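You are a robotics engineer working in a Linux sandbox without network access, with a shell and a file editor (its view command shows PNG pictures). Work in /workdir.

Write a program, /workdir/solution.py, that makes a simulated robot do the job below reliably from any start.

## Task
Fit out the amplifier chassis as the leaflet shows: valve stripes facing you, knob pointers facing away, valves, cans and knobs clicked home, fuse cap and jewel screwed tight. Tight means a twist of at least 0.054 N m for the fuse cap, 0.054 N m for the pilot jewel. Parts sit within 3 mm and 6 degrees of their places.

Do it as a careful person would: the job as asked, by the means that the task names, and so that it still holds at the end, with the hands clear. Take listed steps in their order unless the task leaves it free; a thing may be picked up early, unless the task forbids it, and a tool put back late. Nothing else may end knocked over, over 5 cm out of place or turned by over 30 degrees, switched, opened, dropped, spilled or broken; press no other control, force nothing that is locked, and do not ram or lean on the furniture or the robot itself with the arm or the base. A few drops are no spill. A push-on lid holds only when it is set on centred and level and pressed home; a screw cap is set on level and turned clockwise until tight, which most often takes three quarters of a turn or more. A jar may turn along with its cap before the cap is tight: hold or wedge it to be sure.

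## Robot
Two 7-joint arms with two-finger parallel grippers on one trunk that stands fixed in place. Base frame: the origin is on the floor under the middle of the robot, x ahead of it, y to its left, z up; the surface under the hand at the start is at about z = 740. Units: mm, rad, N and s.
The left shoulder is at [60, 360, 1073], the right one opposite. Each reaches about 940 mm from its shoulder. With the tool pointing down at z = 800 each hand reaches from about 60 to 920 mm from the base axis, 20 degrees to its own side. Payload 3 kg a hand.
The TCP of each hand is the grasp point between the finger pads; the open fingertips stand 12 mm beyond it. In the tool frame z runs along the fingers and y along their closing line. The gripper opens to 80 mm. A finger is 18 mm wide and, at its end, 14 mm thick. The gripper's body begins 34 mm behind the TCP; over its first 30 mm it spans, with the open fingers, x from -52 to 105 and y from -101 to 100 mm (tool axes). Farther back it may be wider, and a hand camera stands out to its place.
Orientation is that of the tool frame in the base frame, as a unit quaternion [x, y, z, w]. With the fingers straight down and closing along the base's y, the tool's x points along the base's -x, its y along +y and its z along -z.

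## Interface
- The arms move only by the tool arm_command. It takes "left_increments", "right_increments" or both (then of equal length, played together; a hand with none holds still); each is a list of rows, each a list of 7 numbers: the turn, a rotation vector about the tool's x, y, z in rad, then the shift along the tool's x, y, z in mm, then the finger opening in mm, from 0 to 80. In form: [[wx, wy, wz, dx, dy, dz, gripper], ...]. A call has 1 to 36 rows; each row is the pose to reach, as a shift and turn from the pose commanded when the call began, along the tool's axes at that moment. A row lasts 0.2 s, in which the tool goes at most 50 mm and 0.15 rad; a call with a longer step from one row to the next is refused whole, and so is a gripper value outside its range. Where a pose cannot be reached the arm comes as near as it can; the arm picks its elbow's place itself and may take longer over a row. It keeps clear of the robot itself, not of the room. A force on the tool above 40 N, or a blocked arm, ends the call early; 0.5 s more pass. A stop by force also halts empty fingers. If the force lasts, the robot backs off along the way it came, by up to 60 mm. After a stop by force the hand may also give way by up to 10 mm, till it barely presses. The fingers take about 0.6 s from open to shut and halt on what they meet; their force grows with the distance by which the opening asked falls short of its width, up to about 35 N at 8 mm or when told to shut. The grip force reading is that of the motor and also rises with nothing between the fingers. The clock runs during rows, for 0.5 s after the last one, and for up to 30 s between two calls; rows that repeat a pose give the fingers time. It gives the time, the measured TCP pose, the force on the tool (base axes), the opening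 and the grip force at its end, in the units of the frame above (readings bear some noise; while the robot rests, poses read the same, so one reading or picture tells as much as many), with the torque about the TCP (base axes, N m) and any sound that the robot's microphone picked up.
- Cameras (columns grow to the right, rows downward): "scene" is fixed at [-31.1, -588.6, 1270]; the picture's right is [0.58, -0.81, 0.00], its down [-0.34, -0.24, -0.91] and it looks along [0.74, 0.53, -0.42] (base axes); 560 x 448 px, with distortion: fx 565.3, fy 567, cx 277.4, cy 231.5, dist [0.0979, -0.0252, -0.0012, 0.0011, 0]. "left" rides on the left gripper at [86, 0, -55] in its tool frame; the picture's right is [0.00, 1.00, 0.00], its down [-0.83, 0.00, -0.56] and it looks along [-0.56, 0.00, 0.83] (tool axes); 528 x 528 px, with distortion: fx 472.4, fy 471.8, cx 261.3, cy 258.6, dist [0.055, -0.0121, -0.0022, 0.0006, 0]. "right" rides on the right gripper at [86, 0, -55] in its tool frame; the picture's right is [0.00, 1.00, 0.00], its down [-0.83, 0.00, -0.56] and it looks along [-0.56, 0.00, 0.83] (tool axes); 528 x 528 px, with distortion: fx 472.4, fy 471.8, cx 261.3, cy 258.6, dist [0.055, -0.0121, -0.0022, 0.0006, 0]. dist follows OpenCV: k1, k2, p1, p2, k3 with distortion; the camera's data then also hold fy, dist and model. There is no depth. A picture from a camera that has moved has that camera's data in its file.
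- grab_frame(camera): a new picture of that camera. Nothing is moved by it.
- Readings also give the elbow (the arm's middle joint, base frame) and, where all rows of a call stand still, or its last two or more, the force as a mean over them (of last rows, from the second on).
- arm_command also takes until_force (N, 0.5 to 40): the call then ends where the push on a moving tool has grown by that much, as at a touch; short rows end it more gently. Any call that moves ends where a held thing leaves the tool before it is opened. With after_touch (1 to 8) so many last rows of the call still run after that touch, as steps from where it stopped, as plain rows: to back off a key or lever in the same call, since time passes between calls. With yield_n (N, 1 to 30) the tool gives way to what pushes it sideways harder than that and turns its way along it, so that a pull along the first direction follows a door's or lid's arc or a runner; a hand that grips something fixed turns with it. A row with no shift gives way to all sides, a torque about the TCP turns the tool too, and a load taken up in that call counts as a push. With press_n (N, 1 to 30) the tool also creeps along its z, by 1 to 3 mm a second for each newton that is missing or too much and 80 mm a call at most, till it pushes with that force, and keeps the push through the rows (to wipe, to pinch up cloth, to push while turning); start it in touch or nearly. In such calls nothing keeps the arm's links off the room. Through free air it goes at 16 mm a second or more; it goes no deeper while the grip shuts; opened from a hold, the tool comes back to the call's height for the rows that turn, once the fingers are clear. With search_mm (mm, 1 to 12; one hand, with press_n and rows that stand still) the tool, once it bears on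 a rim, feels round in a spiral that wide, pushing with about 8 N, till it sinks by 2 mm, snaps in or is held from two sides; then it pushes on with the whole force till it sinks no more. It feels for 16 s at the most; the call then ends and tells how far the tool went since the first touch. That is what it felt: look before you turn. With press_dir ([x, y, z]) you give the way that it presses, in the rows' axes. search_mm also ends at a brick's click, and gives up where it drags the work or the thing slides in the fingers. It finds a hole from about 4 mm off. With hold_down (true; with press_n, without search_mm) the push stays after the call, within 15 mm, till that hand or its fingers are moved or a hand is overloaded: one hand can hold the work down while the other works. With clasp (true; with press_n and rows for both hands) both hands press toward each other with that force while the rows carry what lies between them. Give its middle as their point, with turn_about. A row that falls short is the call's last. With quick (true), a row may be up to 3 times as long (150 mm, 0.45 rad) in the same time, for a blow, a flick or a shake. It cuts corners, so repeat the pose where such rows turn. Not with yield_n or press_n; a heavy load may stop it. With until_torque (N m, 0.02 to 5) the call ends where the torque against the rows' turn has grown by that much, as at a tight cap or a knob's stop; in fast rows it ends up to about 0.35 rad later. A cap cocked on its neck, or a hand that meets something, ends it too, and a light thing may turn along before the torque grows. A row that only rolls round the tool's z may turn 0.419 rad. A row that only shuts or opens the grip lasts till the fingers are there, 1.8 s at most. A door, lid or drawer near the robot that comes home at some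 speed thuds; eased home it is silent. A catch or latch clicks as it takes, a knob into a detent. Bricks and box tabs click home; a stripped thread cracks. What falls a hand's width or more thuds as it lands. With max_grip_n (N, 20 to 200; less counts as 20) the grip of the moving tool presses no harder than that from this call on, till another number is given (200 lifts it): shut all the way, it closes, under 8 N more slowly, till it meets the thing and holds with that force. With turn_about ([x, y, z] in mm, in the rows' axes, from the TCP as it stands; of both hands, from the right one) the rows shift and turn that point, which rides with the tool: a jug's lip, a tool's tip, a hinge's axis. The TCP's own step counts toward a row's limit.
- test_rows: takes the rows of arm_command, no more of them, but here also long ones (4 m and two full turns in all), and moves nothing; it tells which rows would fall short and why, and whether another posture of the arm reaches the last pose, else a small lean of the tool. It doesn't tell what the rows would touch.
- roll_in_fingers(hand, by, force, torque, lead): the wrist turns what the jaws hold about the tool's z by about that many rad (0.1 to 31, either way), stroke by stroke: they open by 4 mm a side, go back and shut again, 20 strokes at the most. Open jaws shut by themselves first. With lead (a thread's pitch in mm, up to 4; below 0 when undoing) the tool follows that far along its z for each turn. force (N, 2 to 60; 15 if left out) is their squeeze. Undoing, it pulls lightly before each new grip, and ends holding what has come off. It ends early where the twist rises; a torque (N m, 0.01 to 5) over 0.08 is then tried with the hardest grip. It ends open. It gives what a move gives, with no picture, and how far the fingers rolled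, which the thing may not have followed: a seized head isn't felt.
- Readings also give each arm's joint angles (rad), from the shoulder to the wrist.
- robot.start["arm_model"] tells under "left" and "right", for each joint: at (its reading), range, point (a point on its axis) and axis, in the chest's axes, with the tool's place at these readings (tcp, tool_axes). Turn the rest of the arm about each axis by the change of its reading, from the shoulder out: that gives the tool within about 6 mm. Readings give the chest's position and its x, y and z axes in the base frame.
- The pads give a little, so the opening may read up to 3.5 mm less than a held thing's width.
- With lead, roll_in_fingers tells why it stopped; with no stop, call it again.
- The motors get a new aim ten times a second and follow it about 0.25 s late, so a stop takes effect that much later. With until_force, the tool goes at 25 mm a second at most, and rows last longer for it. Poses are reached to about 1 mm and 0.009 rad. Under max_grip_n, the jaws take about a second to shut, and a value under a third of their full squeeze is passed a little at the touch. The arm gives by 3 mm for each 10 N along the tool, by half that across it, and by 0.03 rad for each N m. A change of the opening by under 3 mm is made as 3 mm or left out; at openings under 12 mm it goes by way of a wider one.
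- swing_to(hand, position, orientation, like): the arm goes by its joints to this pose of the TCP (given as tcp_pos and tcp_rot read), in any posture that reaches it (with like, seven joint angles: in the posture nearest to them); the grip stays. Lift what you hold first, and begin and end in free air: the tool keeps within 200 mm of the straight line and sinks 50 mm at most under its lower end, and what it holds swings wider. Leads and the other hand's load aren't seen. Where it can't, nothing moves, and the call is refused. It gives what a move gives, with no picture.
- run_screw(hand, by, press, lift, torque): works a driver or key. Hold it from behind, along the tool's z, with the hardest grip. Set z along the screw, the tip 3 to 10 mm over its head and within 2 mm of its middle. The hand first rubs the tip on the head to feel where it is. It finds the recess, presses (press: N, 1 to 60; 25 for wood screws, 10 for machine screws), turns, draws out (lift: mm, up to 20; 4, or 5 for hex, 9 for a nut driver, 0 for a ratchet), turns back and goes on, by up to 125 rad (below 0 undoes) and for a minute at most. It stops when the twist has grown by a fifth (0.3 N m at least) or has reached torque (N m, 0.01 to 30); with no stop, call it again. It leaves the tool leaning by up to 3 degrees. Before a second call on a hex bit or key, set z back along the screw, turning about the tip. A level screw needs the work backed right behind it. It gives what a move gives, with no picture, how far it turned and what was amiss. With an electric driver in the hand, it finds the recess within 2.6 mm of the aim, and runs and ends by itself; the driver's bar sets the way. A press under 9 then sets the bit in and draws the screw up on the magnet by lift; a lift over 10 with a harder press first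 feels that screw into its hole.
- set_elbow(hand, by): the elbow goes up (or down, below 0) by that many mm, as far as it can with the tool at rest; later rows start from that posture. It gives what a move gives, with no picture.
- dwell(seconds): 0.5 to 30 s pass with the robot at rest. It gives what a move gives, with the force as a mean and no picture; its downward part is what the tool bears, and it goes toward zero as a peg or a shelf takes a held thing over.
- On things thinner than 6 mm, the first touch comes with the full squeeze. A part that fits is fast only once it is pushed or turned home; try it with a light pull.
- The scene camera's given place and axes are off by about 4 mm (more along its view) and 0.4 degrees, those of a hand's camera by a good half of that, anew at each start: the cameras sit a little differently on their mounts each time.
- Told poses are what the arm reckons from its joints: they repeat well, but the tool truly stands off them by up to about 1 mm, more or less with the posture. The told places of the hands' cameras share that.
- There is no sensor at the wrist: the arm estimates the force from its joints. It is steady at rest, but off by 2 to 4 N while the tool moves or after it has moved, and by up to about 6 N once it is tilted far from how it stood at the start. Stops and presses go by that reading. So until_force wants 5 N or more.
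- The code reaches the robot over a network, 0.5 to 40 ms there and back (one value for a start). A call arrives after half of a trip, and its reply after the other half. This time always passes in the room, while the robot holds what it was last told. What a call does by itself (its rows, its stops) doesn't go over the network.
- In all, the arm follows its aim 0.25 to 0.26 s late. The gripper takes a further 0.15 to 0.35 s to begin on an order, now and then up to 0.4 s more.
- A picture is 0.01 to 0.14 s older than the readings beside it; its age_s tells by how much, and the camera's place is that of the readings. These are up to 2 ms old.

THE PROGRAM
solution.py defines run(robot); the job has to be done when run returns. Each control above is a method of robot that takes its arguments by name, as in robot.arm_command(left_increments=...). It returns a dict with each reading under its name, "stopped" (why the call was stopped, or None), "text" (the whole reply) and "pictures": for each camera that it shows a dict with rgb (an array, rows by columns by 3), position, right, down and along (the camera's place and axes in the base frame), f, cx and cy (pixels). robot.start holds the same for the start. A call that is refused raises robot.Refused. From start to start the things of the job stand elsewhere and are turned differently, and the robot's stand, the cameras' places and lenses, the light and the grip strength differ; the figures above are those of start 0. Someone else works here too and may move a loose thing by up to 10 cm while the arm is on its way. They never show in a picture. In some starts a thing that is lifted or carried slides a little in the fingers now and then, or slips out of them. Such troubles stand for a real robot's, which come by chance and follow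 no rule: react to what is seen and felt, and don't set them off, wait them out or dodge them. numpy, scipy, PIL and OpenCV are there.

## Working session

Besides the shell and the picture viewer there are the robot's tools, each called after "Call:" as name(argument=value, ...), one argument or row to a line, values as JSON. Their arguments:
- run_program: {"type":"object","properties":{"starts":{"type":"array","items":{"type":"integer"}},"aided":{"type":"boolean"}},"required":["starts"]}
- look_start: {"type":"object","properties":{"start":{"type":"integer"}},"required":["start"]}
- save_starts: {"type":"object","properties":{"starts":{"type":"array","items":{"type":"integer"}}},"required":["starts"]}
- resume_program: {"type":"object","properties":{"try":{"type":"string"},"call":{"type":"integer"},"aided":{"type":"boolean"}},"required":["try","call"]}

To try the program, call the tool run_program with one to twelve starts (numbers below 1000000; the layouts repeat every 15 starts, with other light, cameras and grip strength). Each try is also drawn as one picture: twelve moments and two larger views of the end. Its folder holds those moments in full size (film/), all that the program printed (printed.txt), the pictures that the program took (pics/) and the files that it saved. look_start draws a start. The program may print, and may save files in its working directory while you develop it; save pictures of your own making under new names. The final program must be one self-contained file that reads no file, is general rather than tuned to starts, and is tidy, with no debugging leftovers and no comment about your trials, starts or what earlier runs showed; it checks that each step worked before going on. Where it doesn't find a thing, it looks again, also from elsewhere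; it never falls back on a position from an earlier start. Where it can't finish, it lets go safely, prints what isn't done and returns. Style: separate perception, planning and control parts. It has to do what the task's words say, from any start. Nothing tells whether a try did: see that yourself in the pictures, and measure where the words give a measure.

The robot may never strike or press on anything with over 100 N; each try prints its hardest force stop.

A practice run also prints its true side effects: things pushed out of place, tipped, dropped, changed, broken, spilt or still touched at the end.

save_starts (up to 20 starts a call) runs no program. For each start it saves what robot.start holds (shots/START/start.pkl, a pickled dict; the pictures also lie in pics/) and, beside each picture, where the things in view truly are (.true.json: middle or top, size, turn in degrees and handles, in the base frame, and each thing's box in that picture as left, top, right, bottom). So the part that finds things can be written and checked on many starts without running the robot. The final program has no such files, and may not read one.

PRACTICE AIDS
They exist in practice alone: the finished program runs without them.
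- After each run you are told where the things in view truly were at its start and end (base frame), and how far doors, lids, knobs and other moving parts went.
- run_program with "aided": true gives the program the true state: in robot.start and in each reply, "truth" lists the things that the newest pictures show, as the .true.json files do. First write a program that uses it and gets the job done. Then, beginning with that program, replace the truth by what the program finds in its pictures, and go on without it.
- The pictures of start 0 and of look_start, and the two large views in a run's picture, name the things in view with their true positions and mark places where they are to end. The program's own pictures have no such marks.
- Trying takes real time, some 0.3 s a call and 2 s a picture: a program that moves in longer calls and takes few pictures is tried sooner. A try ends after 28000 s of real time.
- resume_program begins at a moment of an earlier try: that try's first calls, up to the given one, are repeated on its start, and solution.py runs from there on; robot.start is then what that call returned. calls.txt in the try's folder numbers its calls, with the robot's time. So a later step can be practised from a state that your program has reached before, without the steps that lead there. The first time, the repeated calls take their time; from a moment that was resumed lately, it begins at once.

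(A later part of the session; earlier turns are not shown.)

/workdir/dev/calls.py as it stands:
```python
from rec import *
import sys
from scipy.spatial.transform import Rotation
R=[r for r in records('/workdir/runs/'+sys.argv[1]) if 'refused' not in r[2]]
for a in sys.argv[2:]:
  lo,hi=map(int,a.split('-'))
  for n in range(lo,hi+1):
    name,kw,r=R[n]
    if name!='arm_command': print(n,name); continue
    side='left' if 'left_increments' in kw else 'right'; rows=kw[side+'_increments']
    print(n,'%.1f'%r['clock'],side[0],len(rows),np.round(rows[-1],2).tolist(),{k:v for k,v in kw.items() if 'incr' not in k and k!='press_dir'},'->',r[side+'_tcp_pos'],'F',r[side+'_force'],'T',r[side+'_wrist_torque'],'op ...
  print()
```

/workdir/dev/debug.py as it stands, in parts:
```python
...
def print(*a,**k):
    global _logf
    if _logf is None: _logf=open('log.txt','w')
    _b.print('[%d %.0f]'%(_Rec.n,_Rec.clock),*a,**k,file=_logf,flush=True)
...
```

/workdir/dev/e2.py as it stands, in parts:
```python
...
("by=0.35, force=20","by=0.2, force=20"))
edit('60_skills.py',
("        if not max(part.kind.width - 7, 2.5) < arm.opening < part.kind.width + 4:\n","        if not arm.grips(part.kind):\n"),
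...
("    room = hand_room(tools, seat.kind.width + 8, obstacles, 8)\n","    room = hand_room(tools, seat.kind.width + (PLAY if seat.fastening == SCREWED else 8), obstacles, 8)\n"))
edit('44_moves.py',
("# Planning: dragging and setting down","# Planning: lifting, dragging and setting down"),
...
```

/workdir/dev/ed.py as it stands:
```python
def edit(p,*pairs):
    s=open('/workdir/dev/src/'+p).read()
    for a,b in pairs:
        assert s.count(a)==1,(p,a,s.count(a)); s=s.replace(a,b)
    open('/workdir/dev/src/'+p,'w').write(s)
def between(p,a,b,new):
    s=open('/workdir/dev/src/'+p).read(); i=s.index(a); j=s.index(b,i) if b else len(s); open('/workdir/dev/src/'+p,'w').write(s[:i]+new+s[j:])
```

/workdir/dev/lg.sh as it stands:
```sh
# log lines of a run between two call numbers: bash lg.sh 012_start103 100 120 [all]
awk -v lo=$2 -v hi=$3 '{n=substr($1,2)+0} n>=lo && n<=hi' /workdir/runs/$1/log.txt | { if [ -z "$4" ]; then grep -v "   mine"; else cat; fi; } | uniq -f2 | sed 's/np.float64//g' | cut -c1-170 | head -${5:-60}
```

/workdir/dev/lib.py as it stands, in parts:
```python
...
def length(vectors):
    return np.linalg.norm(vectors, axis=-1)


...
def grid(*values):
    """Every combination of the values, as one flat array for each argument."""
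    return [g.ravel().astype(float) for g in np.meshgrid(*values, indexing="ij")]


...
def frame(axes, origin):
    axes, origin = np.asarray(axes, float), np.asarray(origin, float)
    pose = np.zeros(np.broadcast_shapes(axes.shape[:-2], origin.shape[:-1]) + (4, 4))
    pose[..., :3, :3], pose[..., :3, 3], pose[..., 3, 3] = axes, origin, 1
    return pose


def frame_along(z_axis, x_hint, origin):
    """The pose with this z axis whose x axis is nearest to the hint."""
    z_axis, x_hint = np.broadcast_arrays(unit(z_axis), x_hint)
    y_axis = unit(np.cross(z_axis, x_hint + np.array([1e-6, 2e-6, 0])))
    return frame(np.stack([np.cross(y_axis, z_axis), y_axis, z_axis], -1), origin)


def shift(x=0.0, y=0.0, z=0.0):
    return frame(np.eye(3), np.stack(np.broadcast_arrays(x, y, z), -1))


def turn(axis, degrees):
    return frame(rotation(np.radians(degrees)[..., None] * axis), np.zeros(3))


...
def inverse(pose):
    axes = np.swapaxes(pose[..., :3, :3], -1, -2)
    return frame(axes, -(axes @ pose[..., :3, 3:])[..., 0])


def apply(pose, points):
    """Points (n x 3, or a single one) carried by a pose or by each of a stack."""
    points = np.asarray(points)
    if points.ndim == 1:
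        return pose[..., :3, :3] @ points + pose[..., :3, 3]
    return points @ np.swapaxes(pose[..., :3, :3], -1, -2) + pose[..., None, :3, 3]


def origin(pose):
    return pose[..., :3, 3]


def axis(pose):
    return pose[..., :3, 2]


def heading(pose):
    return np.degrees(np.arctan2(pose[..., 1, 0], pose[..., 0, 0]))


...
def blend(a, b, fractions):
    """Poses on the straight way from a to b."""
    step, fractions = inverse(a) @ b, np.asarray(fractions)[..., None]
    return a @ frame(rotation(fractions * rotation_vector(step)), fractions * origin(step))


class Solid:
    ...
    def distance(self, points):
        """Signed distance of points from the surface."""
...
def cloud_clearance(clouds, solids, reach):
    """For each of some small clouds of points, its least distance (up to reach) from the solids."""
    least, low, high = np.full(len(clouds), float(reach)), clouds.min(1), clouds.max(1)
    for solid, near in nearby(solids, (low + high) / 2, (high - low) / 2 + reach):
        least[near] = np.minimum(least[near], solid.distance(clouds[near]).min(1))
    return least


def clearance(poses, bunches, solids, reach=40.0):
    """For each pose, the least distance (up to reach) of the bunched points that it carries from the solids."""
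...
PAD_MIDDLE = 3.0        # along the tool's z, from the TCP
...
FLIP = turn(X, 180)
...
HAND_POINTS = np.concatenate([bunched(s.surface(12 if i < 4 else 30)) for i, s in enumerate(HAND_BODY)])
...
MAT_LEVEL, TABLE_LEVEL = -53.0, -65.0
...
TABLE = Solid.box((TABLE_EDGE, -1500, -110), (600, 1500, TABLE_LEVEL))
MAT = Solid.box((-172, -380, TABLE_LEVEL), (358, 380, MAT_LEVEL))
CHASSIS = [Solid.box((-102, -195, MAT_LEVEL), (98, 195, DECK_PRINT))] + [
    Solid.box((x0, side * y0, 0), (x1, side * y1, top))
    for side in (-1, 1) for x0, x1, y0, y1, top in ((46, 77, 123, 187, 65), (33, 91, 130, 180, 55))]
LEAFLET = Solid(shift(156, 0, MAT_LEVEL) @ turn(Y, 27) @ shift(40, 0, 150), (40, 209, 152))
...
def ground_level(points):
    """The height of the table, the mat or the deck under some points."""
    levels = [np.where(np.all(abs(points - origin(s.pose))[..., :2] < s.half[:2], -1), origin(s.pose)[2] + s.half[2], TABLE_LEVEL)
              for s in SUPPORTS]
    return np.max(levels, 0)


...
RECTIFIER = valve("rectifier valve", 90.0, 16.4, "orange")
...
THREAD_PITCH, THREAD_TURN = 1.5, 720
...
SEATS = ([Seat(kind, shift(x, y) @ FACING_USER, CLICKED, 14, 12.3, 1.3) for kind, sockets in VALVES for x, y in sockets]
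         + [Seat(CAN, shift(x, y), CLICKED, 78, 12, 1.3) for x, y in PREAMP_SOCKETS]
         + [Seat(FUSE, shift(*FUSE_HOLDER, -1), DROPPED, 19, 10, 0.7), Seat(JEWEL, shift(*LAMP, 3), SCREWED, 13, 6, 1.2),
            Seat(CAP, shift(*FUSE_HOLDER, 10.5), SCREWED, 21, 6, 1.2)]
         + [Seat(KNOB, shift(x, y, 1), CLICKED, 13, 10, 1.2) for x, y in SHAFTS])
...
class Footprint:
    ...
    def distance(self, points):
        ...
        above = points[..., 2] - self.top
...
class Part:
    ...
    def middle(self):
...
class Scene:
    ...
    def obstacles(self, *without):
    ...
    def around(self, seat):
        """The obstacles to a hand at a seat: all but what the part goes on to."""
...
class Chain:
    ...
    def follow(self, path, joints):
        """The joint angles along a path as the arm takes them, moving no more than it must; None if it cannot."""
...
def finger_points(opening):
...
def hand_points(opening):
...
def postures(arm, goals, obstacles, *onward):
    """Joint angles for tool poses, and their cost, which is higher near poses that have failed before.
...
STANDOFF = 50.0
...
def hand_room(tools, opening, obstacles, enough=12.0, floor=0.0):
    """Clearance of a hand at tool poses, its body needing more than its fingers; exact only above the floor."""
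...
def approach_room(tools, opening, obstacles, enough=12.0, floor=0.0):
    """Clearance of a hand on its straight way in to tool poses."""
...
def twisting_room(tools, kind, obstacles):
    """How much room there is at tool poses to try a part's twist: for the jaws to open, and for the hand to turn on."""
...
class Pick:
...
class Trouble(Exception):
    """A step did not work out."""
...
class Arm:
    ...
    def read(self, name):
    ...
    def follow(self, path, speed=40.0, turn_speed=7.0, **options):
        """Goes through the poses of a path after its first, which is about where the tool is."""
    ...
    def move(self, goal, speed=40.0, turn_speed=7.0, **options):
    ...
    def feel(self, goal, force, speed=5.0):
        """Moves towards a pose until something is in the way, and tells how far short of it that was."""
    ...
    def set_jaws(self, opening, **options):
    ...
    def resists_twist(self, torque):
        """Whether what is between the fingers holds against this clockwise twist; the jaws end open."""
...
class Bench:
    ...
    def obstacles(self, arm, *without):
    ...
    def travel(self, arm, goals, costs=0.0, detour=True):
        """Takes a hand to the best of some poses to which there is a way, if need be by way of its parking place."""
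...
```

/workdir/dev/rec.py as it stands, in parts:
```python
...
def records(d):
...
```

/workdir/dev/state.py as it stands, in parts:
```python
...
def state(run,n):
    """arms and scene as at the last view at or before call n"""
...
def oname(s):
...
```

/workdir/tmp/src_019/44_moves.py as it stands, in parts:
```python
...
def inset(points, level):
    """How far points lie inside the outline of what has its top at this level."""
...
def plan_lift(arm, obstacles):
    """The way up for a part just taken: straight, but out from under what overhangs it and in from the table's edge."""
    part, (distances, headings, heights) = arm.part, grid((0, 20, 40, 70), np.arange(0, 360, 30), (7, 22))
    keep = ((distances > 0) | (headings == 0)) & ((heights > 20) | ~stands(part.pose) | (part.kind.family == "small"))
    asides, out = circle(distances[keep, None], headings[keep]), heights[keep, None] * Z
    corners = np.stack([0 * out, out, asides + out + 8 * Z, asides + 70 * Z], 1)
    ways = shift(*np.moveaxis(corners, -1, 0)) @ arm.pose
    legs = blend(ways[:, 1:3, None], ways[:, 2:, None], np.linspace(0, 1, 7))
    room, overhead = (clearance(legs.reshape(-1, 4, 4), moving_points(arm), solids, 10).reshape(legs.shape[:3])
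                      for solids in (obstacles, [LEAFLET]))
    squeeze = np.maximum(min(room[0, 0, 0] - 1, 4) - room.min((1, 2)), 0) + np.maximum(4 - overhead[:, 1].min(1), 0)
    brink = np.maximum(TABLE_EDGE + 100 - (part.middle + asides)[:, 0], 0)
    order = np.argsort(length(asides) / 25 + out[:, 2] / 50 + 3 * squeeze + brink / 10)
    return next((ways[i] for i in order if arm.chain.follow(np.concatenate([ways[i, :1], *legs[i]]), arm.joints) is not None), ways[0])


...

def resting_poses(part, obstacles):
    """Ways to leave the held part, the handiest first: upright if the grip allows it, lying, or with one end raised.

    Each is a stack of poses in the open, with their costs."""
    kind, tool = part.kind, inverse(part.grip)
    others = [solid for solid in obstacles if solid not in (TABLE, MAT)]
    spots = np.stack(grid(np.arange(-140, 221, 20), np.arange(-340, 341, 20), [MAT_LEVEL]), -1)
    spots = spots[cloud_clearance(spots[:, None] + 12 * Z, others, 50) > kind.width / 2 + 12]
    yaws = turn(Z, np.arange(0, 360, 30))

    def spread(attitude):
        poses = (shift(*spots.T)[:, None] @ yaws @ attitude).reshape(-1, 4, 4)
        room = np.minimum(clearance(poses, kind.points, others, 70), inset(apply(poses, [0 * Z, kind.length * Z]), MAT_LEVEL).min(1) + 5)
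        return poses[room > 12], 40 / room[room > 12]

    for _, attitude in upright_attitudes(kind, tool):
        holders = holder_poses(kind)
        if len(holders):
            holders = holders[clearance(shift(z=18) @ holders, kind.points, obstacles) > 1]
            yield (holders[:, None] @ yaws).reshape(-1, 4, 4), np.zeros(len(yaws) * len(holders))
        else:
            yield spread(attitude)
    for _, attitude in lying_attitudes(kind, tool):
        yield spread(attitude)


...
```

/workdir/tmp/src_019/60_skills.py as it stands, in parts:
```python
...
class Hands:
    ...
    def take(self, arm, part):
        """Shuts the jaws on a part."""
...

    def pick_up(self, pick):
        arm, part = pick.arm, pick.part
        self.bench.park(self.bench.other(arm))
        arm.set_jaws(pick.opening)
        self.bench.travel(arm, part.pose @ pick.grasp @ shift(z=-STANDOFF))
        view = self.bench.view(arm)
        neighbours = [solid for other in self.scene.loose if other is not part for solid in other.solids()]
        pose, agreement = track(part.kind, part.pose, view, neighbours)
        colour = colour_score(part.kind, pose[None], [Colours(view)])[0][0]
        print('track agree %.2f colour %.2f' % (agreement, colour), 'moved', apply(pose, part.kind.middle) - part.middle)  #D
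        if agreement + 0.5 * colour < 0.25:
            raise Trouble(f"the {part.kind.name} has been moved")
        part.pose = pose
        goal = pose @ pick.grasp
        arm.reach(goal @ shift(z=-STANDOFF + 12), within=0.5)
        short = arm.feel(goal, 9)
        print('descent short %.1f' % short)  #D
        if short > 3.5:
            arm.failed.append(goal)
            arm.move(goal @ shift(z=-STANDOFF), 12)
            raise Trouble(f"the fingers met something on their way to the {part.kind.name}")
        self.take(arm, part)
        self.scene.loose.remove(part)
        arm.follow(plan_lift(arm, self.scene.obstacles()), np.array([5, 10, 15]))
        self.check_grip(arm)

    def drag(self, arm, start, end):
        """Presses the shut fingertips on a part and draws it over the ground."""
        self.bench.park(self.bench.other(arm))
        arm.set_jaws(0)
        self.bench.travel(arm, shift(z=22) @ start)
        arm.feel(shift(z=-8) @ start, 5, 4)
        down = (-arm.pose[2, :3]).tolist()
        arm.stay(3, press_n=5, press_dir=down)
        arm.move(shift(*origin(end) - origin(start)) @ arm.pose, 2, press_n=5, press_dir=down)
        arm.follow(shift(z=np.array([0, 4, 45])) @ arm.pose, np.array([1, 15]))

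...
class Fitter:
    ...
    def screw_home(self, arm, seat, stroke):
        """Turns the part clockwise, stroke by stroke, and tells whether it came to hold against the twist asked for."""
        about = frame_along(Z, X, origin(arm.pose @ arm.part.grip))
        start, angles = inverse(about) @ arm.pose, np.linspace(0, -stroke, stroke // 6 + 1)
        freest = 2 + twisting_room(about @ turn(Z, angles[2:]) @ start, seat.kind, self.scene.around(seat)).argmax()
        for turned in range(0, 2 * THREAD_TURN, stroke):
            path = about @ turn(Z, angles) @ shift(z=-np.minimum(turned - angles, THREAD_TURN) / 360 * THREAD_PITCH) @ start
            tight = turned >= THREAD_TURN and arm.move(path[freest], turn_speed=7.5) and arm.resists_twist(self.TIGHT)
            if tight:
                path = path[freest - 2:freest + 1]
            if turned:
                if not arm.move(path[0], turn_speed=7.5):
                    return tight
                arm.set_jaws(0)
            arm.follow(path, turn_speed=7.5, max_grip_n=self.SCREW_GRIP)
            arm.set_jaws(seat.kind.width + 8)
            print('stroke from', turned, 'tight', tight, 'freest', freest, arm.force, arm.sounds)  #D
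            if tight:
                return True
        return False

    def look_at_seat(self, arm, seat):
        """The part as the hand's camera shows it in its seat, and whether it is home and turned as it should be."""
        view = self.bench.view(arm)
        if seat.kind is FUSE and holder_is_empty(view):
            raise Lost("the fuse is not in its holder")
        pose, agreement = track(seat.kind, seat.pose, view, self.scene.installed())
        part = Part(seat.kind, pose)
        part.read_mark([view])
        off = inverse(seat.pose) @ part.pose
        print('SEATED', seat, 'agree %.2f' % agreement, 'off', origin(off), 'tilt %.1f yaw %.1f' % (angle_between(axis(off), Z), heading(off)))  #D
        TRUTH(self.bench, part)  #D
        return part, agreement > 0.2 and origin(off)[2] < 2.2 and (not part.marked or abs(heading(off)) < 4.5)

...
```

```bash
cd /workdir/dev; export OMP_NUM_THREADS=1; bash lg.sh 019_start139 670 704 | cut -c1-170; cat > t_139.py <<'E'
from state import *
import sys
np.set_printoptions(precision=1,suppress=True,linewidth=200)
run=sys.argv[1]
for n in map(int,sys.argv[2:]):
    b=state(run,n); a=b.arms[0]; seat=SEATS[11]; obs=b.scene.around(seat)
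    out=[]
    for name,P in (('fing',finger_points(28)),('body',HAND_POINTS)):
        P=P.reshape(-1,3); W=apply(a.pose,P); d=np.array([s.distance(W) for s in obs]); i,j=np.unravel_index(d.argmin(),d.shape)
        out.append('%s %.1f %s tool%s world%s'%(name,d.min(),oname(obs[i]),P[j].round(),W[j].round()))
    print(n,origin(a.pose),'yaw %.0f'%heading(a.pose),'axis',np.round(axis(a.pose),2).tolist(),a.force,'|',' | '.join(out))
E
python3 t_139.py 019_start139 695 697 699 703 711 719 723 727 729 731 733 735 737 739; rm -f ../tmp/m.png; python3 rv.py 500 2 019_start139 691 742
```

```text
[672 1208] stroke from 720 tight True freest 2 [-1.9  0.4 -0.2] ['heard: snap']
[675 1211] SEATED pilot jewel at (-72, -150) agree 0.66 off [-0.1 -0.5  0. ] tilt 0.3 yaw -0.0
[675 1211] ===== fuse cap at (-10, -150)
[679 1220] elbow right rise 12 off [-0.2, 0.01, 0.19, -0.0, -0.12, 0.0, 0.09] moved [0.45, 0.23]
[680 1220] PICK ('right', 's23 p0 r0', (34.3), 'cost 1.1 effort 0.0')
[683 1224] track agree 0.43 colour 0.44 moved [ 1.4  0.3 -0.8]
[686 1227] descent short 0.5
[687 1228] take right fuse cap opening 19.9
[689 1231] grip right 1 agree 0.60 moved [-1.5  0.  -1. ] 5.4 deg s23 p-5 r0
[691 1235] grip right 1 agree 0.59 moved [0.  0.1 0.1] 0.4 deg s23 p-5 r0
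[696 1242] touch at 2.6 nudge (0, 0) [-3.2 -3.   2.4]
[698 1245] stroke from 0 tight False freest 10 [-1.7 -1.3  0.4] ['heard: snap']
[702 1252] stroke from 60 tight False freest 10 [-3.2 -0.  -0.7] ['heard: snap']
695 [  -9.8 -151.3   38.7] yaw -75 axis [0.03, -0.08, -1.0] [-2.7 -2.4  2.1] | fing 5.2 chas tool[ 10. -37. -17.] world[  28. -150.   57.] | body 5.8 solid[62.0, -84.0, 67.0] tool[-20. -90. -58.] world[  71. -104.   95.]
697 [ -10.9 -150.8   38.6] yaw -135 axis [-0.06, -0.07, -1.0] [-5.7 -3.4  2.6] | fing 8.4 chas tool[-11. -40. -22.] world[  26. -169.   60.] | body 6.2 chas tool[-20. -66. -34.] world[  52. -181.   71.]
699 [  -9.5 -150.6   39. ] yaw -74 axis [0.03, -0.08, -1.0] [-1.4 -0.8  0.4] | fing 5.0 chas tool[ 10. -37. -17.] world[  28. -149.   57.] | body 4.1 solid[62.0, -84.0, 67.0] tool[-20. -90. -58.] world[  70. -103.   95.]
703 [ -10.1 -150.9   37.9] yaw -74 axis [0.03, -0.08, -1.0] [-1.1 -0.   1.8] | fing 5.3 chas tool[ 10. -37. -17.] world[  28. -149.   56.] | body 4.2 solid[62.0, -84.0, 67.0] tool[-20. -90. -58.] world[  70. -103.   94.]
711 [  -9.4 -151.7   38. ] yaw -75 axis [0.02, -0.07, -1.0] [ 0.7 -1.   0.4] | fing 4.5 chas tool[ 10. -37. -17.] world[  29. -150.   56.] | body 5.9 solid[62.0, -84.0, 67.0] tool[-20. -90. -58.] world[  71. -104.   94.]
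719 [  -9.4 -152.7   37.2] yaw -75 axis [0.04, -0.08, -1.0] [-5.3 -2.   1.6] | fing 4.8 chas tool[ 10. -37. -17.] world[  28. -151.   56.] | body 6.3 chas tool[-10. -66. -34.] world[  50. -123.   71.]
723 [  -8.4 -151.    37.5] yaw -75 axis [0.04, -0.07, -1.0] [-7.5 -3.   4.4] | fing 3.9 chas tool[ 10. -37. -17.] world[  29. -150.   56.] | body 6.2 solid[62.0, -84.0, 67.0] tool[-20. -90. -58.] world[  71. -105.   95.]
727 [  -8.3 -153.1   37. ] yaw -76 axis [0.04, -0.08, -1.0] [-9.4 -7.6  5.4] | fing 3.6 chas tool[ 10. -37. -17.] world[  29. -152.   55.] | body 6.0 chas tool[-10. -66. -34.] world[  52. -124.   71.]
729 [ -11.5 -152.    36.6] yaw -134 axis [-0.06, -0.06, -1.0] [-15.1  -6.2   8. ] | fing 7.8 chas tool[-11. -40. -22.] world[  26. -171.   58.] | body 3.7 chas tool[-20. -66. -34.] world[  52. -182.   69.]
731 [  -9.8 -150.9   33.8] yaw -75 axis [0.04, -0.07, -1.0] [-12.1  -5.1   2.3] | fing 3.4 chas tool[ 11. -40. -22.] world[  30. -150.   57.] | body 3.2 chas tool[-10. -66. -34.] world[  50. -122.   68.]
733 [  -9.9 -150.3   33.6] yaw -135 axis [-0.06, -0.06, -1.0] [-9.4 -0.  -6.4] | fing 5.8 chas tool[-11. -40. -22.] world[  27. -169.   55.] | body 0.7 chas tool[-20. -66. -34.] world[  53. -180.   66.]
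735 [  -6.8 -150.1   40.5] yaw -75 axis [0.04, -0.07, -1.0] [-2.5 -1.   2. ] | fing 3.7 chas tool[ 10. -35.  -7.] world[  29. -150.   49.] | body 5.2 solid[62.0, -84.0, 67.0] tool[-20. -90. -58.] world[  73. -103.   98.]
737 [ -10.3 -150.7   38.9] yaw -134 axis [-0.05, -0.05, -1.0] [-11.4  -3.9  10.3] | fing 7.9 chas tool[-11. -40. -22.] world[  27. -169.   60.] | body 6.2 chas tool[-20. -66. -34.] world[  53. -181.   71.]
739 [  -9.4 -153.1   37.5] yaw -107 axis [0.01, -0.08, -1.0] [-4.8  0.7  2.3] | fing 4.2 chas tool[-10. -37. -17.] world[  29. -153.   55.] | body 6.4 chas tool[-20. -54. -34.] world[  48. -147.   71.]
```

View /workdir/tmp/m.png

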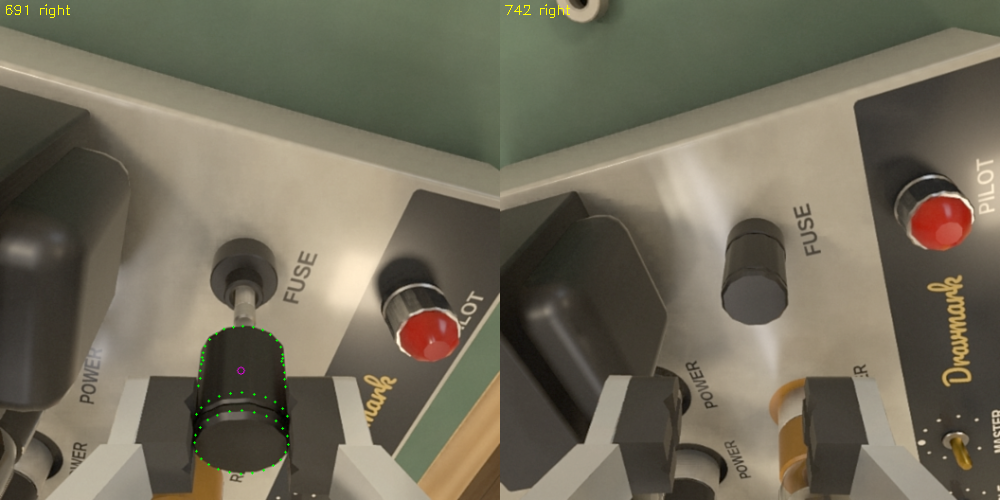

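```bash
cd /workdir/dev; export OMP_NUM_THREADS=1; cat > t_139b.py <<'E'
from rv import *
import re
np.set_printoptions(precision=1,suppress=True,linewidth=200)
for d in sorted(glob.glob('/workdir/runs/01[5-9]*')):
    L=open(d+'/log.txt').read()
    m=re.search(r'\[(\d+) \d+\] ===== fuse cap(.*?)\[(\d+) \d+\] SEATED fuse cap',L,re.S)
    if not m: continue
    ends=[int(x) for x in re.findall(r'\[(\d+) \d+\] stroke from',m.group(2))]
    if not ends: continue
    k=0; rows=[]; base={}
    for name,kw,r in records(d)[1:]:
        if name=='view': base[r['side']]=r['base']
        if 'refused' in r: continue
        k+=1
        if ends[0]<k<=ends[-1] and name=='arm_command':
            side='right' if 'right_increments' in kw else 'left'; inc=np.array(kw[side+'_increments'])
            if len(inc)>3 and inc[-1,6]>20:
                pose=base[side]@frame(Rotation.from_quat(r[side+'_tcp_rot']).as_matrix(),r[side+'_tcp_pos'])
                c=clearance(pose[None],finger_points(28),CHASSIS)[0]
                rows.append((heading(pose),c,r[side+'_opening'],length(np.array(r[side+'_force'])),*origin(pose),*(100*axis(pose)[:2])))
    if not rows: continue
    R=np.array(rows); i=R[:,3].argmax()
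    print(d[-12:],side[0],len(ends),'yaw %.0f minclear %.1f minop %.1f maxF %.1f medF %.1f'%(R[0,0],R[:,1].min(),R[:,2].min(),R[:,3].max(),np.median(R[:,3])),'pos',R[-2:,4:7].mean(0),'tilt',R[0,7:])
E
python3 t_139b.py
```

```text
/016_start10 l 25 yaw -121 minclear 3.7 minop 27.9 maxF 3.0 medF 1.7 pos [  -9.7 -152.8   35.6] tilt [1.6 1.6]
s/016_start2 l 25 yaw -121 minclear 4.0 minop 27.8 maxF 3.3 medF 1.8 pos [ -10.6 -151.5   34.9] tilt [1.5 2.2]
017_start122 r 13 yaw -90 minclear 4.6 minop 28.2 maxF 4.4 medF 2.3 pos [ -10.4 -150.7   38.3] tilt [1.  4.1]
017_start123 r 13 yaw -91 minclear 3.8 minop 27.9 maxF 4.2 medF 2.2 pos [ -11.  -150.8   36. ] tilt [0.5 4.7]
017_start124 r 13 yaw -74 minclear 3.0 minop 26.7 maxF 10.6 medF 3.5 pos [ -10.  -151.7   38.7] tilt [ 2.7 -7.4]
017_start125 r 13 yaw -85 minclear 5.7 minop 28.0 maxF 3.2 medF 1.8 pos [ -12.1 -150.1   38.3] tilt [ 0.8 -8.6]
017_start126 r 13 yaw -89 minclear 3.8 minop 27.7 maxF 4.5 medF 1.8 pos [ -10.7 -152.9   37.7] tilt [-0.1 -0.1]
017_start127 r 13 yaw -90 minclear 2.9 minop 27.3 maxF 13.2 medF 3.6 pos [  -9.8 -151.1   35.3] tilt [-0.  -9.6]
017_start128 l 25 yaw -120 minclear 3.2 minop 27.7 maxF 2.1 medF 1.2 pos [  -9.7 -150.9   35.7] tilt [-0.7  0.8]
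017_start129 r 13 yaw -80 minclear 3.1 minop 26.7 maxF 22.6 medF 1.8 pos [  -7.5 -150.1   37.6] tilt [ 1.4 -8. ]Traceback (most recent call last):
  File "/workdir/dev/t_139b.py", line 5, in <module>
    L=open(d+'/log.txt').read()
      ~~~~^^^^^^^^^^^^^^
FileNotFoundError: [Errno 2] No such file or directory: '/workdir/runs/018_start131/log.txt'
```

```bash
cd /workdir/dev; export OMP_NUM_THREADS=1; sed -i "s#01\[5-9\]\*'#01[2-79]*'#" t_139b.py; python3 t_139b.py; sed -n 1,40p t_trafo.py
```

```text
014_start112 r 25 yaw -124 minclear 5.1 minop 27.6 maxF 4.8 medF 3.2 pos [  -9.9 -150.2   36.4] tilt [-0.3 -0.4]
014_start113 l 25 yaw -120 minclear 4.0 minop 27.7 maxF 4.9 medF 3.6 pos [ -10.8 -151.4   34.3] tilt [-0.1  0.2]
014_start114 l 25 yaw -125 minclear 6.3 minop 28.1 maxF 2.6 medF 1.7 pos [  -9.1 -151.3   38.6] tilt [3.4 5.6]
014_start116 r 25 yaw -126 minclear 4.7 minop 27.8 maxF 4.3 medF 2.6 pos [ -10.5 -150.8   33.2] tilt [-0.4 -0.2]
014_start117 r 25 yaw -125 minclear 3.0 minop 27.8 maxF 4.9 medF 1.4 pos [  -9.2 -149.9   33.9] tilt [ 0.6 -0.3]
014_start118 r 25 yaw -125 minclear 4.4 minop 27.9 maxF 3.3 medF 1.7 pos [  -9.6 -151.3   34.5] tilt [2.7 3.5]
014_start120 r 25 yaw -125 minclear 4.6 minop 27.9 maxF 4.3 medF 2.3 pos [  -9.8 -150.    35.6] tilt [0.4 0.9]
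014_start121 r 25 yaw -125 minclear 5.1 minop 27.8 maxF 2.5 medF 1.3 pos [ -10.  -150.1   35.9] tilt [0.4 0.9]
/016_start10 l 25 yaw -121 minclear 3.7 minop 27.9 maxF 3.0 medF 1.7 pos [  -9.7 -152.8   35.6] tilt [1.6 1.6]
s/016_start2 l 25 yaw -121 minclear 4.0 minop 27.8 maxF 3.3 medF 1.8 pos [ -10.6 -151.5   34.9] tilt [1.5 2.2]
017_start122 r 13 yaw -90 minclear 4.6 minop 28.2 maxF 4.4 medF 2.3 pos [ -10.4 -150.7   38.3] tilt [1.  4.1]
017_start123 r 13 yaw -91 minclear 3.8 minop 27.9 maxF 4.2 medF 2.2 pos [ -11.  -150.8   36. ] tilt [0.5 4.7]
017_start124 r 13 yaw -74 minclear 3.0 minop 26.7 maxF 10.6 medF 3.5 pos [ -10.  -151.7   38.7] tilt [ 2.7 -7.4]
017_start125 r 13 yaw -85 minclear 5.7 minop 28.0 maxF 3.2 medF 1.8 pos [ -12.1 -150.1   38.3] tilt [ 0.8 -8.6]
017_start126 r 13 yaw -89 minclear 3.8 minop 27.7 maxF 4.5 medF 1.8 pos [ -10.7 -152.9   37.7] tilt [-0.1 -0.1]
017_start127 r 13 yaw -90 minclear 2.9 minop 27.3 maxF 13.2 medF 3.6 pos [  -9.8 -151.1   35.3] tilt [-0.  -9.6]
017_start128 l 25 yaw -120 minclear 3.2 minop 27.7 maxF 2.1 medF 1.2 pos [  -9.7 -150.9   35.7] tilt [-0.7  0.8]
017_start129 r 13 yaw -80 minclear 3.1 minop 26.7 maxF 22.6 medF 1.8 pos [  -7.5 -150.1   37.6] tilt [ 1.4 -8. ]
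019_start132 r 13 yaw -90 minclear 4.5 minop 27.6 maxF 2.2 medF 1.4 pos [ -10.6 -149.5   36.4] tilt [ 0.4 -8.1]
019_start134 l 25 yaw -120 minclear 3.9 minop 27.8 maxF 2.6 medF 1.5 pos [ -10.8 -149.7   35. ] tilt [0.2 1.3]
019_start135 r 13 yaw -90 minclear 4.1 minop 27.9 maxF 3.0 medF 1.5 pos [ -12.  -150.1   34.3] tilt [0.6 0. ]
019_start136 r 14 yaw -85 minclear 5.2 minop 28.0 maxF 2.7 medF 1.5 pos [ -12.4 -150.7   35.9] tilt [-0.7  0.4]
019_start137 r 13 yaw -85 minclear 4.6 minop 27.7 maxF 6.7 medF 2.5 pos [ -10.3 -150.4   37. ] tilt [ 0.1 -0.1]
019_start138 r 15 yaw -80 minclear 5.2 minop 28.1 maxF 4.4 medF 3.3 pos [ -10.  -147.5   37.5] tilt [ 1.9 -7.6]
019_start139 r 11 yaw -74 minclear 3.4 minop 26.5 maxF 13.4 medF 3.6 pos [  -8.3 -150.5   37.1] tilt [ 2.6 -7.9]
019_start140 r 14 yaw -90 minclear 4.1 minop 27.7 maxF 3.6 medF 2.5 pos [ -10.  -147.5   36.6] tilt [-0.3 -9.9]
from t_fing import *
C=[]
for run in sorted(glob.glob('/workdir/runs/014*')):
    for n,s in run_shots(run).items():
        eye=origin(s.tool@s.mount); p=np.array([45,-155,50.]); d=length(eye-p)
        if n>20 and d<260 and unit(p-eye)@axis(s.tool@s.mount)>0.93: C.append((abs(eye[0]-32),abs(eye[2]-58),d,run,n))
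ims=[]
for c in sorted(C)[:9:3]+sorted(C,key=lambda c:c[1])[:9:3]:
    s=run_shots(c[3])[c[4]]; v=s.view()
    ims.append(label(shot(v,np.array([45,-155,45.]),55,400,CHASSIS[1:3]),'%s %d %s'%(c[3][-3:],c[4],v.eye.round())))
save('/workdir/tmp/m.png',tile(ims,3))
```

```bash
cd /workdir/dev; export OMP_NUM_THREADS=1; python3 calls.py 019_start139 318-322 | cut -c1-220; cat > t_139c.py <<'E'
from state import *
np.set_printoptions(precision=1,suppress=True,linewidth=200)
run='019_start139'
b=state(run,319); a=b.arms[1]; print(origin(a.pose),np.round(axis(a.pose),2).tolist(),np.round(a.pose[:3,0],2).tolist())
k=0
for name,kw,d in records('/workdir/runs/'+run)[1:]:
    if 'refused' in d: continue
    k+=1
    if k==320: inc=np.array(kw['left_increments']); print(d['text'][-500:])
P=a.pose@shift(*inc[:,3:6].T); print(origin(P))
part=[p for p in b.scene.loose if p.kind is RECTIFIER][0]; print(part.middle,np.round(axis(part.pose),2).tolist()); print([(p.kind.name,p.middle.round()) for p in b.scene.loose])
obs=b.scene.obstacles(part)
for p in P[::2]:
    out=[]
    for name,Q in (('fing',finger_points(32)),('body',HAND_POINTS),('part',apply(inverse(a.pose)@part.pose,RECTIFIER.points))):
        Q=Q.reshape(-1,3); W=apply(p,Q); d=np.array([s.distance(W) for s in obs]); i,j=np.unravel_index(d.argmin(),d.shape)
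        out.append('%s %.1f %s tool%s'%(name,d.min(),oname(obs[i]),Q[j].round()))
    print(origin(p),*out)
E
python3 t_139c.py; rm -f ../tmp/m.png; python3 rv.py 420 3 019_start139 311 314 321
```

```text
318 580.5 l 8 [0.0, -0.0, 0.0, 0.4, 0.12, 38.25, 41.8] {'until_force': 9} -> [471.1, 259.3, 781.1] F [-0.4, 1.0, 2.6] T [0.41, 0.0, 0.29] op 41.7  
319 582.2 l 1 [0.0, 0.0, 0.0, 0.0, 0.0, 0.0, 0.0] {'max_grip_n': 200} -> [471.2, 259.1, 781.2] F [-0.4, 1.0, 2.7] T [0.46, 0.01, 0.32] op 31.6  
320 585.5 l 15 [0.0, 0.0, 0.0, -29.99, -39.8, -85.54, 0.0] {} -> [511.3, 257.5, 807.2] F [-3.5, -1.6, 2.3] T [0.14, -0.09, 0.06] op 31.6 stopped in row 12 (left h 
321 grab_frame
322 588.1 r 1 [0.0, 0.0, 0.0, 0.0, 0.0, 0.0, 44.8] {} -> [379.7, -500.3, 1169.0] F [-2.5, 1.1, 0.4] T [-0.26, -0.21, -0.02] op 44.9  

[-149.3  217.2  -24.1] [-0.42, -0.43, -0.8] [-0.89, 0.02, 0.46]
ight_finger_force: 0.1
right_joint angles: [-0.37, -0.668, -0.033, 2.44, -0.019, 1.37, -0.389]
right_elbow: [-63.1, -315.0, 1372.0]
left joints allow a turn about the tool's z of: [4.363, -2.618]
chest position: [-0.2, 0.0, 1072.9]
chest axes: [[1.0, 0.0, 0.0002], [0.0, 1.0, 0.0], [-0.0002, 0.0, 1.0]]
stops so far: 1, the hardest at 48 N
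stopped in row 12 (left hand): the force on the tool passed its limit at 48 N (the readings are from after the stop); the commanded pose is now the measured one
[[-149.3  217.2  -19.4]
 [-149.3  217.2  -14.7]
 [-149.3  217.2  -10. ]
 [-149.3  217.2   -5.3]
 [-146.3  217.2   -1.7]
 [-136.9  217.2   -0.7]
 [-127.6  217.2    0.4]
 [-118.2  217.2    1.5]
 [-108.9  217.2    2.5]
 [ -99.5  217.2    3.6]
 [ -90.2  217.2    4.7]
 [ -80.8  217.2    5.7]
 [ -79.3  217.2   17.7]
 [ -79.3  217.2   31.8]
 [ -79.3  217.2   45.9]]
[-177.5  209.9  -39.2] [-0.94, -0.15, -0.31]
[('screening can', array([ 142., -264.,  -32.])), ('screening can', array([ 110., -423.,  -44.])), ('preamp valve', array([ 42., 255., -13.])), ('fuse cap', array([-136., -110.,  -40.])), ('pilot jewel', array([-183., -273.,  -55.])), ('pointer knob', array([  53., -418.,  -53.])), ('pointer knob', array([ -31., -346.,  -42.])), ('pointer knob', array([-158., -342.,  -42.])), ('pointer knob', array([-140., -242.,  -42.])), ('mains fuse', array([  31., -245.,  -37.])), ('preamp valve', array([-189.,  176.,  -43.])), ('rectifier valve', array([-178.,  210.,  -39.]))]
[-149.3  217.2  -19.4] fing 7.4 solid[-155.0, 183.0, -33.0] tool[  4. -26.  12.] body 11.9 mat tool[-20. 102. -34.] part 0.5 solid[-176.0, 178.0, -39.0] tool[  4. -10.  28.]
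[-149.3  217.2  -10. ] fing 14.7 solid[-155.0, 183.0, -33.0] tool[  0. -21.  12.] body 17.0 ring tool[-20. 102. -34.] part 2.2 solid[-203.0, 173.0, -47.0] tool[31. -4. 55.]
[-146.3  217.2   -1.7] fing 22.6 solid[-155.0, 183.0, -33.0] tool[ -4. -16.  12.] body 18.9 ring tool[-20. 102. -34.] part 4.9 solid[-203.0, 173.0, -47.0] tool[32.  1. 62.]
[-127.6  217.2    0.4] fing 15.0 chas tool[ -9. -26.   2.] body 15.7 ring tool[-20. 102. -34.] part 0.9 solid[-176.0, 178.0, -39.0] tool[20. -1. 50.]
[-108.9  217.2    2.5] fing 0.1 chas tool[ -9. -26.  12.] body 17.9 ring tool[-20. 102. -34.] part -3.1 solid[-176.0, 178.0, -39.0] tool[39. -2. 63.]
[-90.2 217.2   4.7] fing 0.3 chas tool[ -9. -21.  12.] body 21.7 ring tool[-20. 102. -34.] part 1.7 chas tool[  5. -13.  21.]
[-79.3 217.2  17.7] fing 11.7 chas tool[ -9. -16.  12.] body 37.7 ring tool[-20. 102. -34.] part 1.2 chas tool[ 8. -9. 31.]
[-79.3 217.2  45.9] fing 39.7 chas tool[ -9. -16.  12.] body 54.8 solid[42.0, 255.0, 1.0] tool[-52.  16. -40.] part 18.7 chas tool[10.  2. 43.]
```

View /workdir/tmp/m.png

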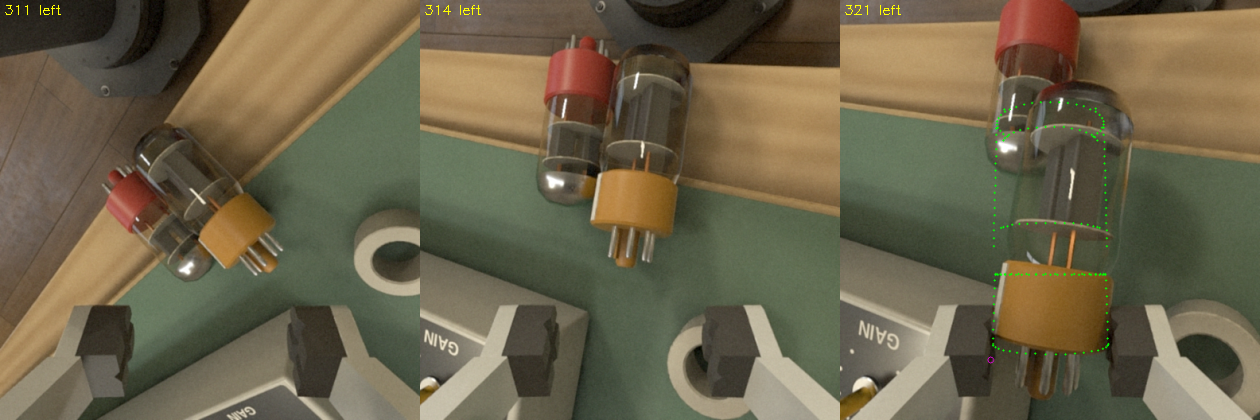

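```bash
cd /workdir/dev; export OMP_NUM_THREADS=1; PYTHONPATH=. python3 - <<'E'
from ed import *
# --- lift
between('44_moves.py','    legs = blend(ways[:, 1:3, None]','    brink = ','''    legs = blend(ways[:, 1:3, None], ways[:, 2:, None], np.linspace(0, 1, 11))
    hand, load = hand_points(part.kind.width), apply(part.grip, part.kind.points)
    hand_gap, load_gap, overhead = (clearance(legs.reshape(-1, 4, 4), points, solids, 10).reshape(legs.shape[:3])
                                    for points, solids in ((hand, obstacles), (load, obstacles), (np.r_[hand, load], [LEAFLET])))
    squeeze = np.maximum(4 - overhead[:, 1].min(1), 0) + sum(np.maximum(min(room[0, 0, 0] - 1, enough) - room.min((1, 2)), 0)
                                                             for room, enough in ((hand_gap, 6), (load_gap, 4)))
''')
# --- extraction
edit('44_moves.py',('''def resting_poses(part, obstacles):
''','''def open_spots(kind, others):
    """Places on the mat with room for a part between some obstacles, and how much."""
    spots = np.stack(grid(np.arange(-140, 221, 20), np.arange(-340, 341, 20), [MAT_LEVEL]), -1)
    room = cloud_clearance(spots[:, None] + 12 * Z, others, 60) - kind.width / 2
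    return spots[room > 12], room[room > 12]


def plan_extraction(arms, part, obstacles):
    """How to pinch a hemmed-in small part any way round and lay it in the open: a pick and the tool's last pose, or None."""
    kind, others = part.kind, [solid for solid in obstacles if solid not in (TABLE, MAT)]
    yaw, lean, back = grid(np.arange(0, 360, 10), (0, -15, 15, -30, 30), (0, 2.5, 5))
    tools = shift(*part.middle) @ turn(Z, yaw) @ turn(Y, lean) @ FLIP @ shift(z=-PAD_MIDDLE - back)
    opening = np.hypot(kind.length, kind.width) + 4
    room = np.min([approach_room(tools, opening, others, 7), hand_room(tools, kind.width, others), 3 * hand_room(tools, opening, [TABLE, MAT])], 0)
    oblique = abs(np.sin(2 * np.radians(yaw - heading(frame_along(Z, axis(part.pose), part.middle)))))
    costs = (6 / np.maximum(room, 1) + back / 3.5 + abs(lean) / 30 + 2 * oblique)[room > 1]
    tools, picks = tools[room > 1], []
    for arm in arms if len(tools) else ():
        total = costs + 0.6 * postures(arm, tools, obstacles, tools @ shift(z=-STANDOFF), shift(z=STANDOFF) @ tools)[1]
        picks.append(Pick(arm, part, inverse(part.pose) @ tools[total.argmin()], opening, total.min(), 0))
    pick = min(picks, key=lambda pick: pick.cost, default=None)
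    if pick is None or pick.cost > 10:
        return None
    spots, room = open_spots(kind, others)
    moves = spots - [*part.middle[:2], ground_level(part.middle)]
    ends = shift(*moves.T) @ part.pose @ pick.grasp
    costs = 100 / room + length(moves) / 200 + postures(pick.arm, ends, obstacles, ends @ shift(z=-STANDOFF))[1]
    costs[(approach_room(ends, opening, others) < 8) | (inset(spots, MAT_LEVEL) < 40) | (length(moves) < 40)] = np.inf
    return (pick, ends[costs.argmin()]) if np.isfinite(costs).any() else None


def resting_poses(part, obstacles):
'''),('''    spots = np.stack(grid(np.arange(-140, 221, 20), np.arange(-340, 341, 20), [MAT_LEVEL]), -1)
    spots = spots[cloud_clearance(spots[:, None] + 12 * Z, others, 50) > kind.width / 2 + 12]
    yaws = turn(Z, np.arange(0, 360, 30))
''','''    spots, yaws = open_spots(kind, others)[0], turn(Z, np.arange(0, 360, 30))
'''))
edit('60_skills.py',('''    def pick_up(self, pick):
        arm, part = pick.arm, pick.part
''','''    def straddle(self, pick):
        """Brings the open fingers round a loose part."""
        arm, part = pick.arm, pick.part
'''),('''            raise Trouble(f"the fingers met something on their way to the {part.kind.name}")
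        self.take(arm, part)
''','''            raise Trouble(f"the fingers met something on their way to the {part.kind.name}")

    def pick_up(self, pick):
        arm, part = pick.arm, pick.part
        self.straddle(pick)
        self.take(arm, part)
'''),('''    def drag(self, arm, start, end):
''','''    def extract(self, pick, end):
        """Pinches a small part however it lies, and carries it into the open."""
        arm, part = pick.arm, pick.part
        self.straddle(pick)
        arm.failed.append(arm.pose)
        arm.set_jaws(0, max_grip_n=20)
        print('extract opening', arm.opening)  #D
        grip = inverse(arm.pose) @ part.pose
        arm.follow(shift(z=np.array([0, 20, 60])) @ arm.pose, np.array([5, 12]))
        try:
            if arm.opening < part.kind.width / 2:
                raise Trouble(f"the {part.kind.name} could not be pinched")
            part.pose = end @ grip
            self.bench.travel(arm, shift(z=40) @ end, without=[part])
            arm.feel(shift(z=-1) @ end, 6, 4)
        finally:
            arm.set_jaws(pick.opening)
        arm.move(arm.pose @ shift(z=-STANDOFF), 12)

    def drag(self, arm, start, end):
'''))
between('60_skills.py','        start, angles = inverse(about) @ arm.pose','    def look_at_seat','''        start, angles, turned = inverse(about) @ arm.pose, np.linspace(0, -stroke, stroke // 6 + 1), 0.0
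        while turned < 2 * THREAD_TURN and len(angles) > 2:
            sunk = np.minimum(turned + angles[0] - angles, THREAD_TURN) / 360 * THREAD_PITCH
            path = about @ turn(Z, angles) @ shift(z=-sunk) @ start
            freest = 2 + twisting_room(path[2:], seat.kind, self.scene.around(seat)).argmax()
            tight = turned >= THREAD_TURN and arm.move(path[freest], turn_speed=7.5) and arm.resists_twist(self.TIGHT)
            if tight:
                path = path[freest - 2:freest + 1]
            if not turned or arm.move(path[0], turn_speed=7.5):
                arm.set_jaws(0)
                arm.follow(path, turn_speed=7.5, max_grip_n=self.SCREW_GRIP)
                arm.set_jaws(seat.kind.width + 6.5)
                turned += np.ptp(angles)
            else:
                angles = angles[1:]     # the hand met something on its way back
            print('stroke to', turned, 'tight', tight, 'freest', freest, arm.force, arm.sounds)  #D
            if tight:
                return True
        return False

''')
E
sed -n '/def screw_home/,/def look_at_seat/p' src/60_skills.py | head -12; cat ed.py
```

```text
    def screw_home(self, arm, seat, stroke):
        """Turns the part clockwise, stroke by stroke, and tells whether it came to hold against the twist asked for."""
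        about = frame_along(Z, X, origin(arm.pose @ arm.part.grip))
        start, angles, turned = inverse(about) @ arm.pose, np.linspace(0, -stroke, stroke // 6 + 1), 0.0
        while turned < 2 * THREAD_TURN and len(angles) > 2:
            sunk = np.minimum(turned + angles[0] - angles, THREAD_TURN) / 360 * THREAD_PITCH
            path = about @ turn(Z, angles) @ shift(z=-sunk) @ start
            freest = 2 + twisting_room(path[2:], seat.kind, self.scene.around(seat)).argmax()
            tight = turned >= THREAD_TURN and arm.move(path[freest], turn_speed=7.5) and arm.resists_twist(self.TIGHT)
            if tight:
                path = path[freest - 2:freest + 1]
            if not turned or arm.move(path[0], turn_speed=7.5):
def edit(p,*pairs):
    s=open('/workdir/dev/src/'+p).read()
    for a,b in pairs:
        assert s.count(a)==1,(p,a,s.count(a)); s=s.replace(a,b)
    open('/workdir/dev/src/'+p,'w').write(s)
def between(p,a,b,new):
    s=open('/workdir/dev/src/'+p).read(); i=s.index(a); j=s.index(b,i) if b else len(s); open('/workdir/dev/src/'+p,'w').write(s[:i]+new+s[j:])
```

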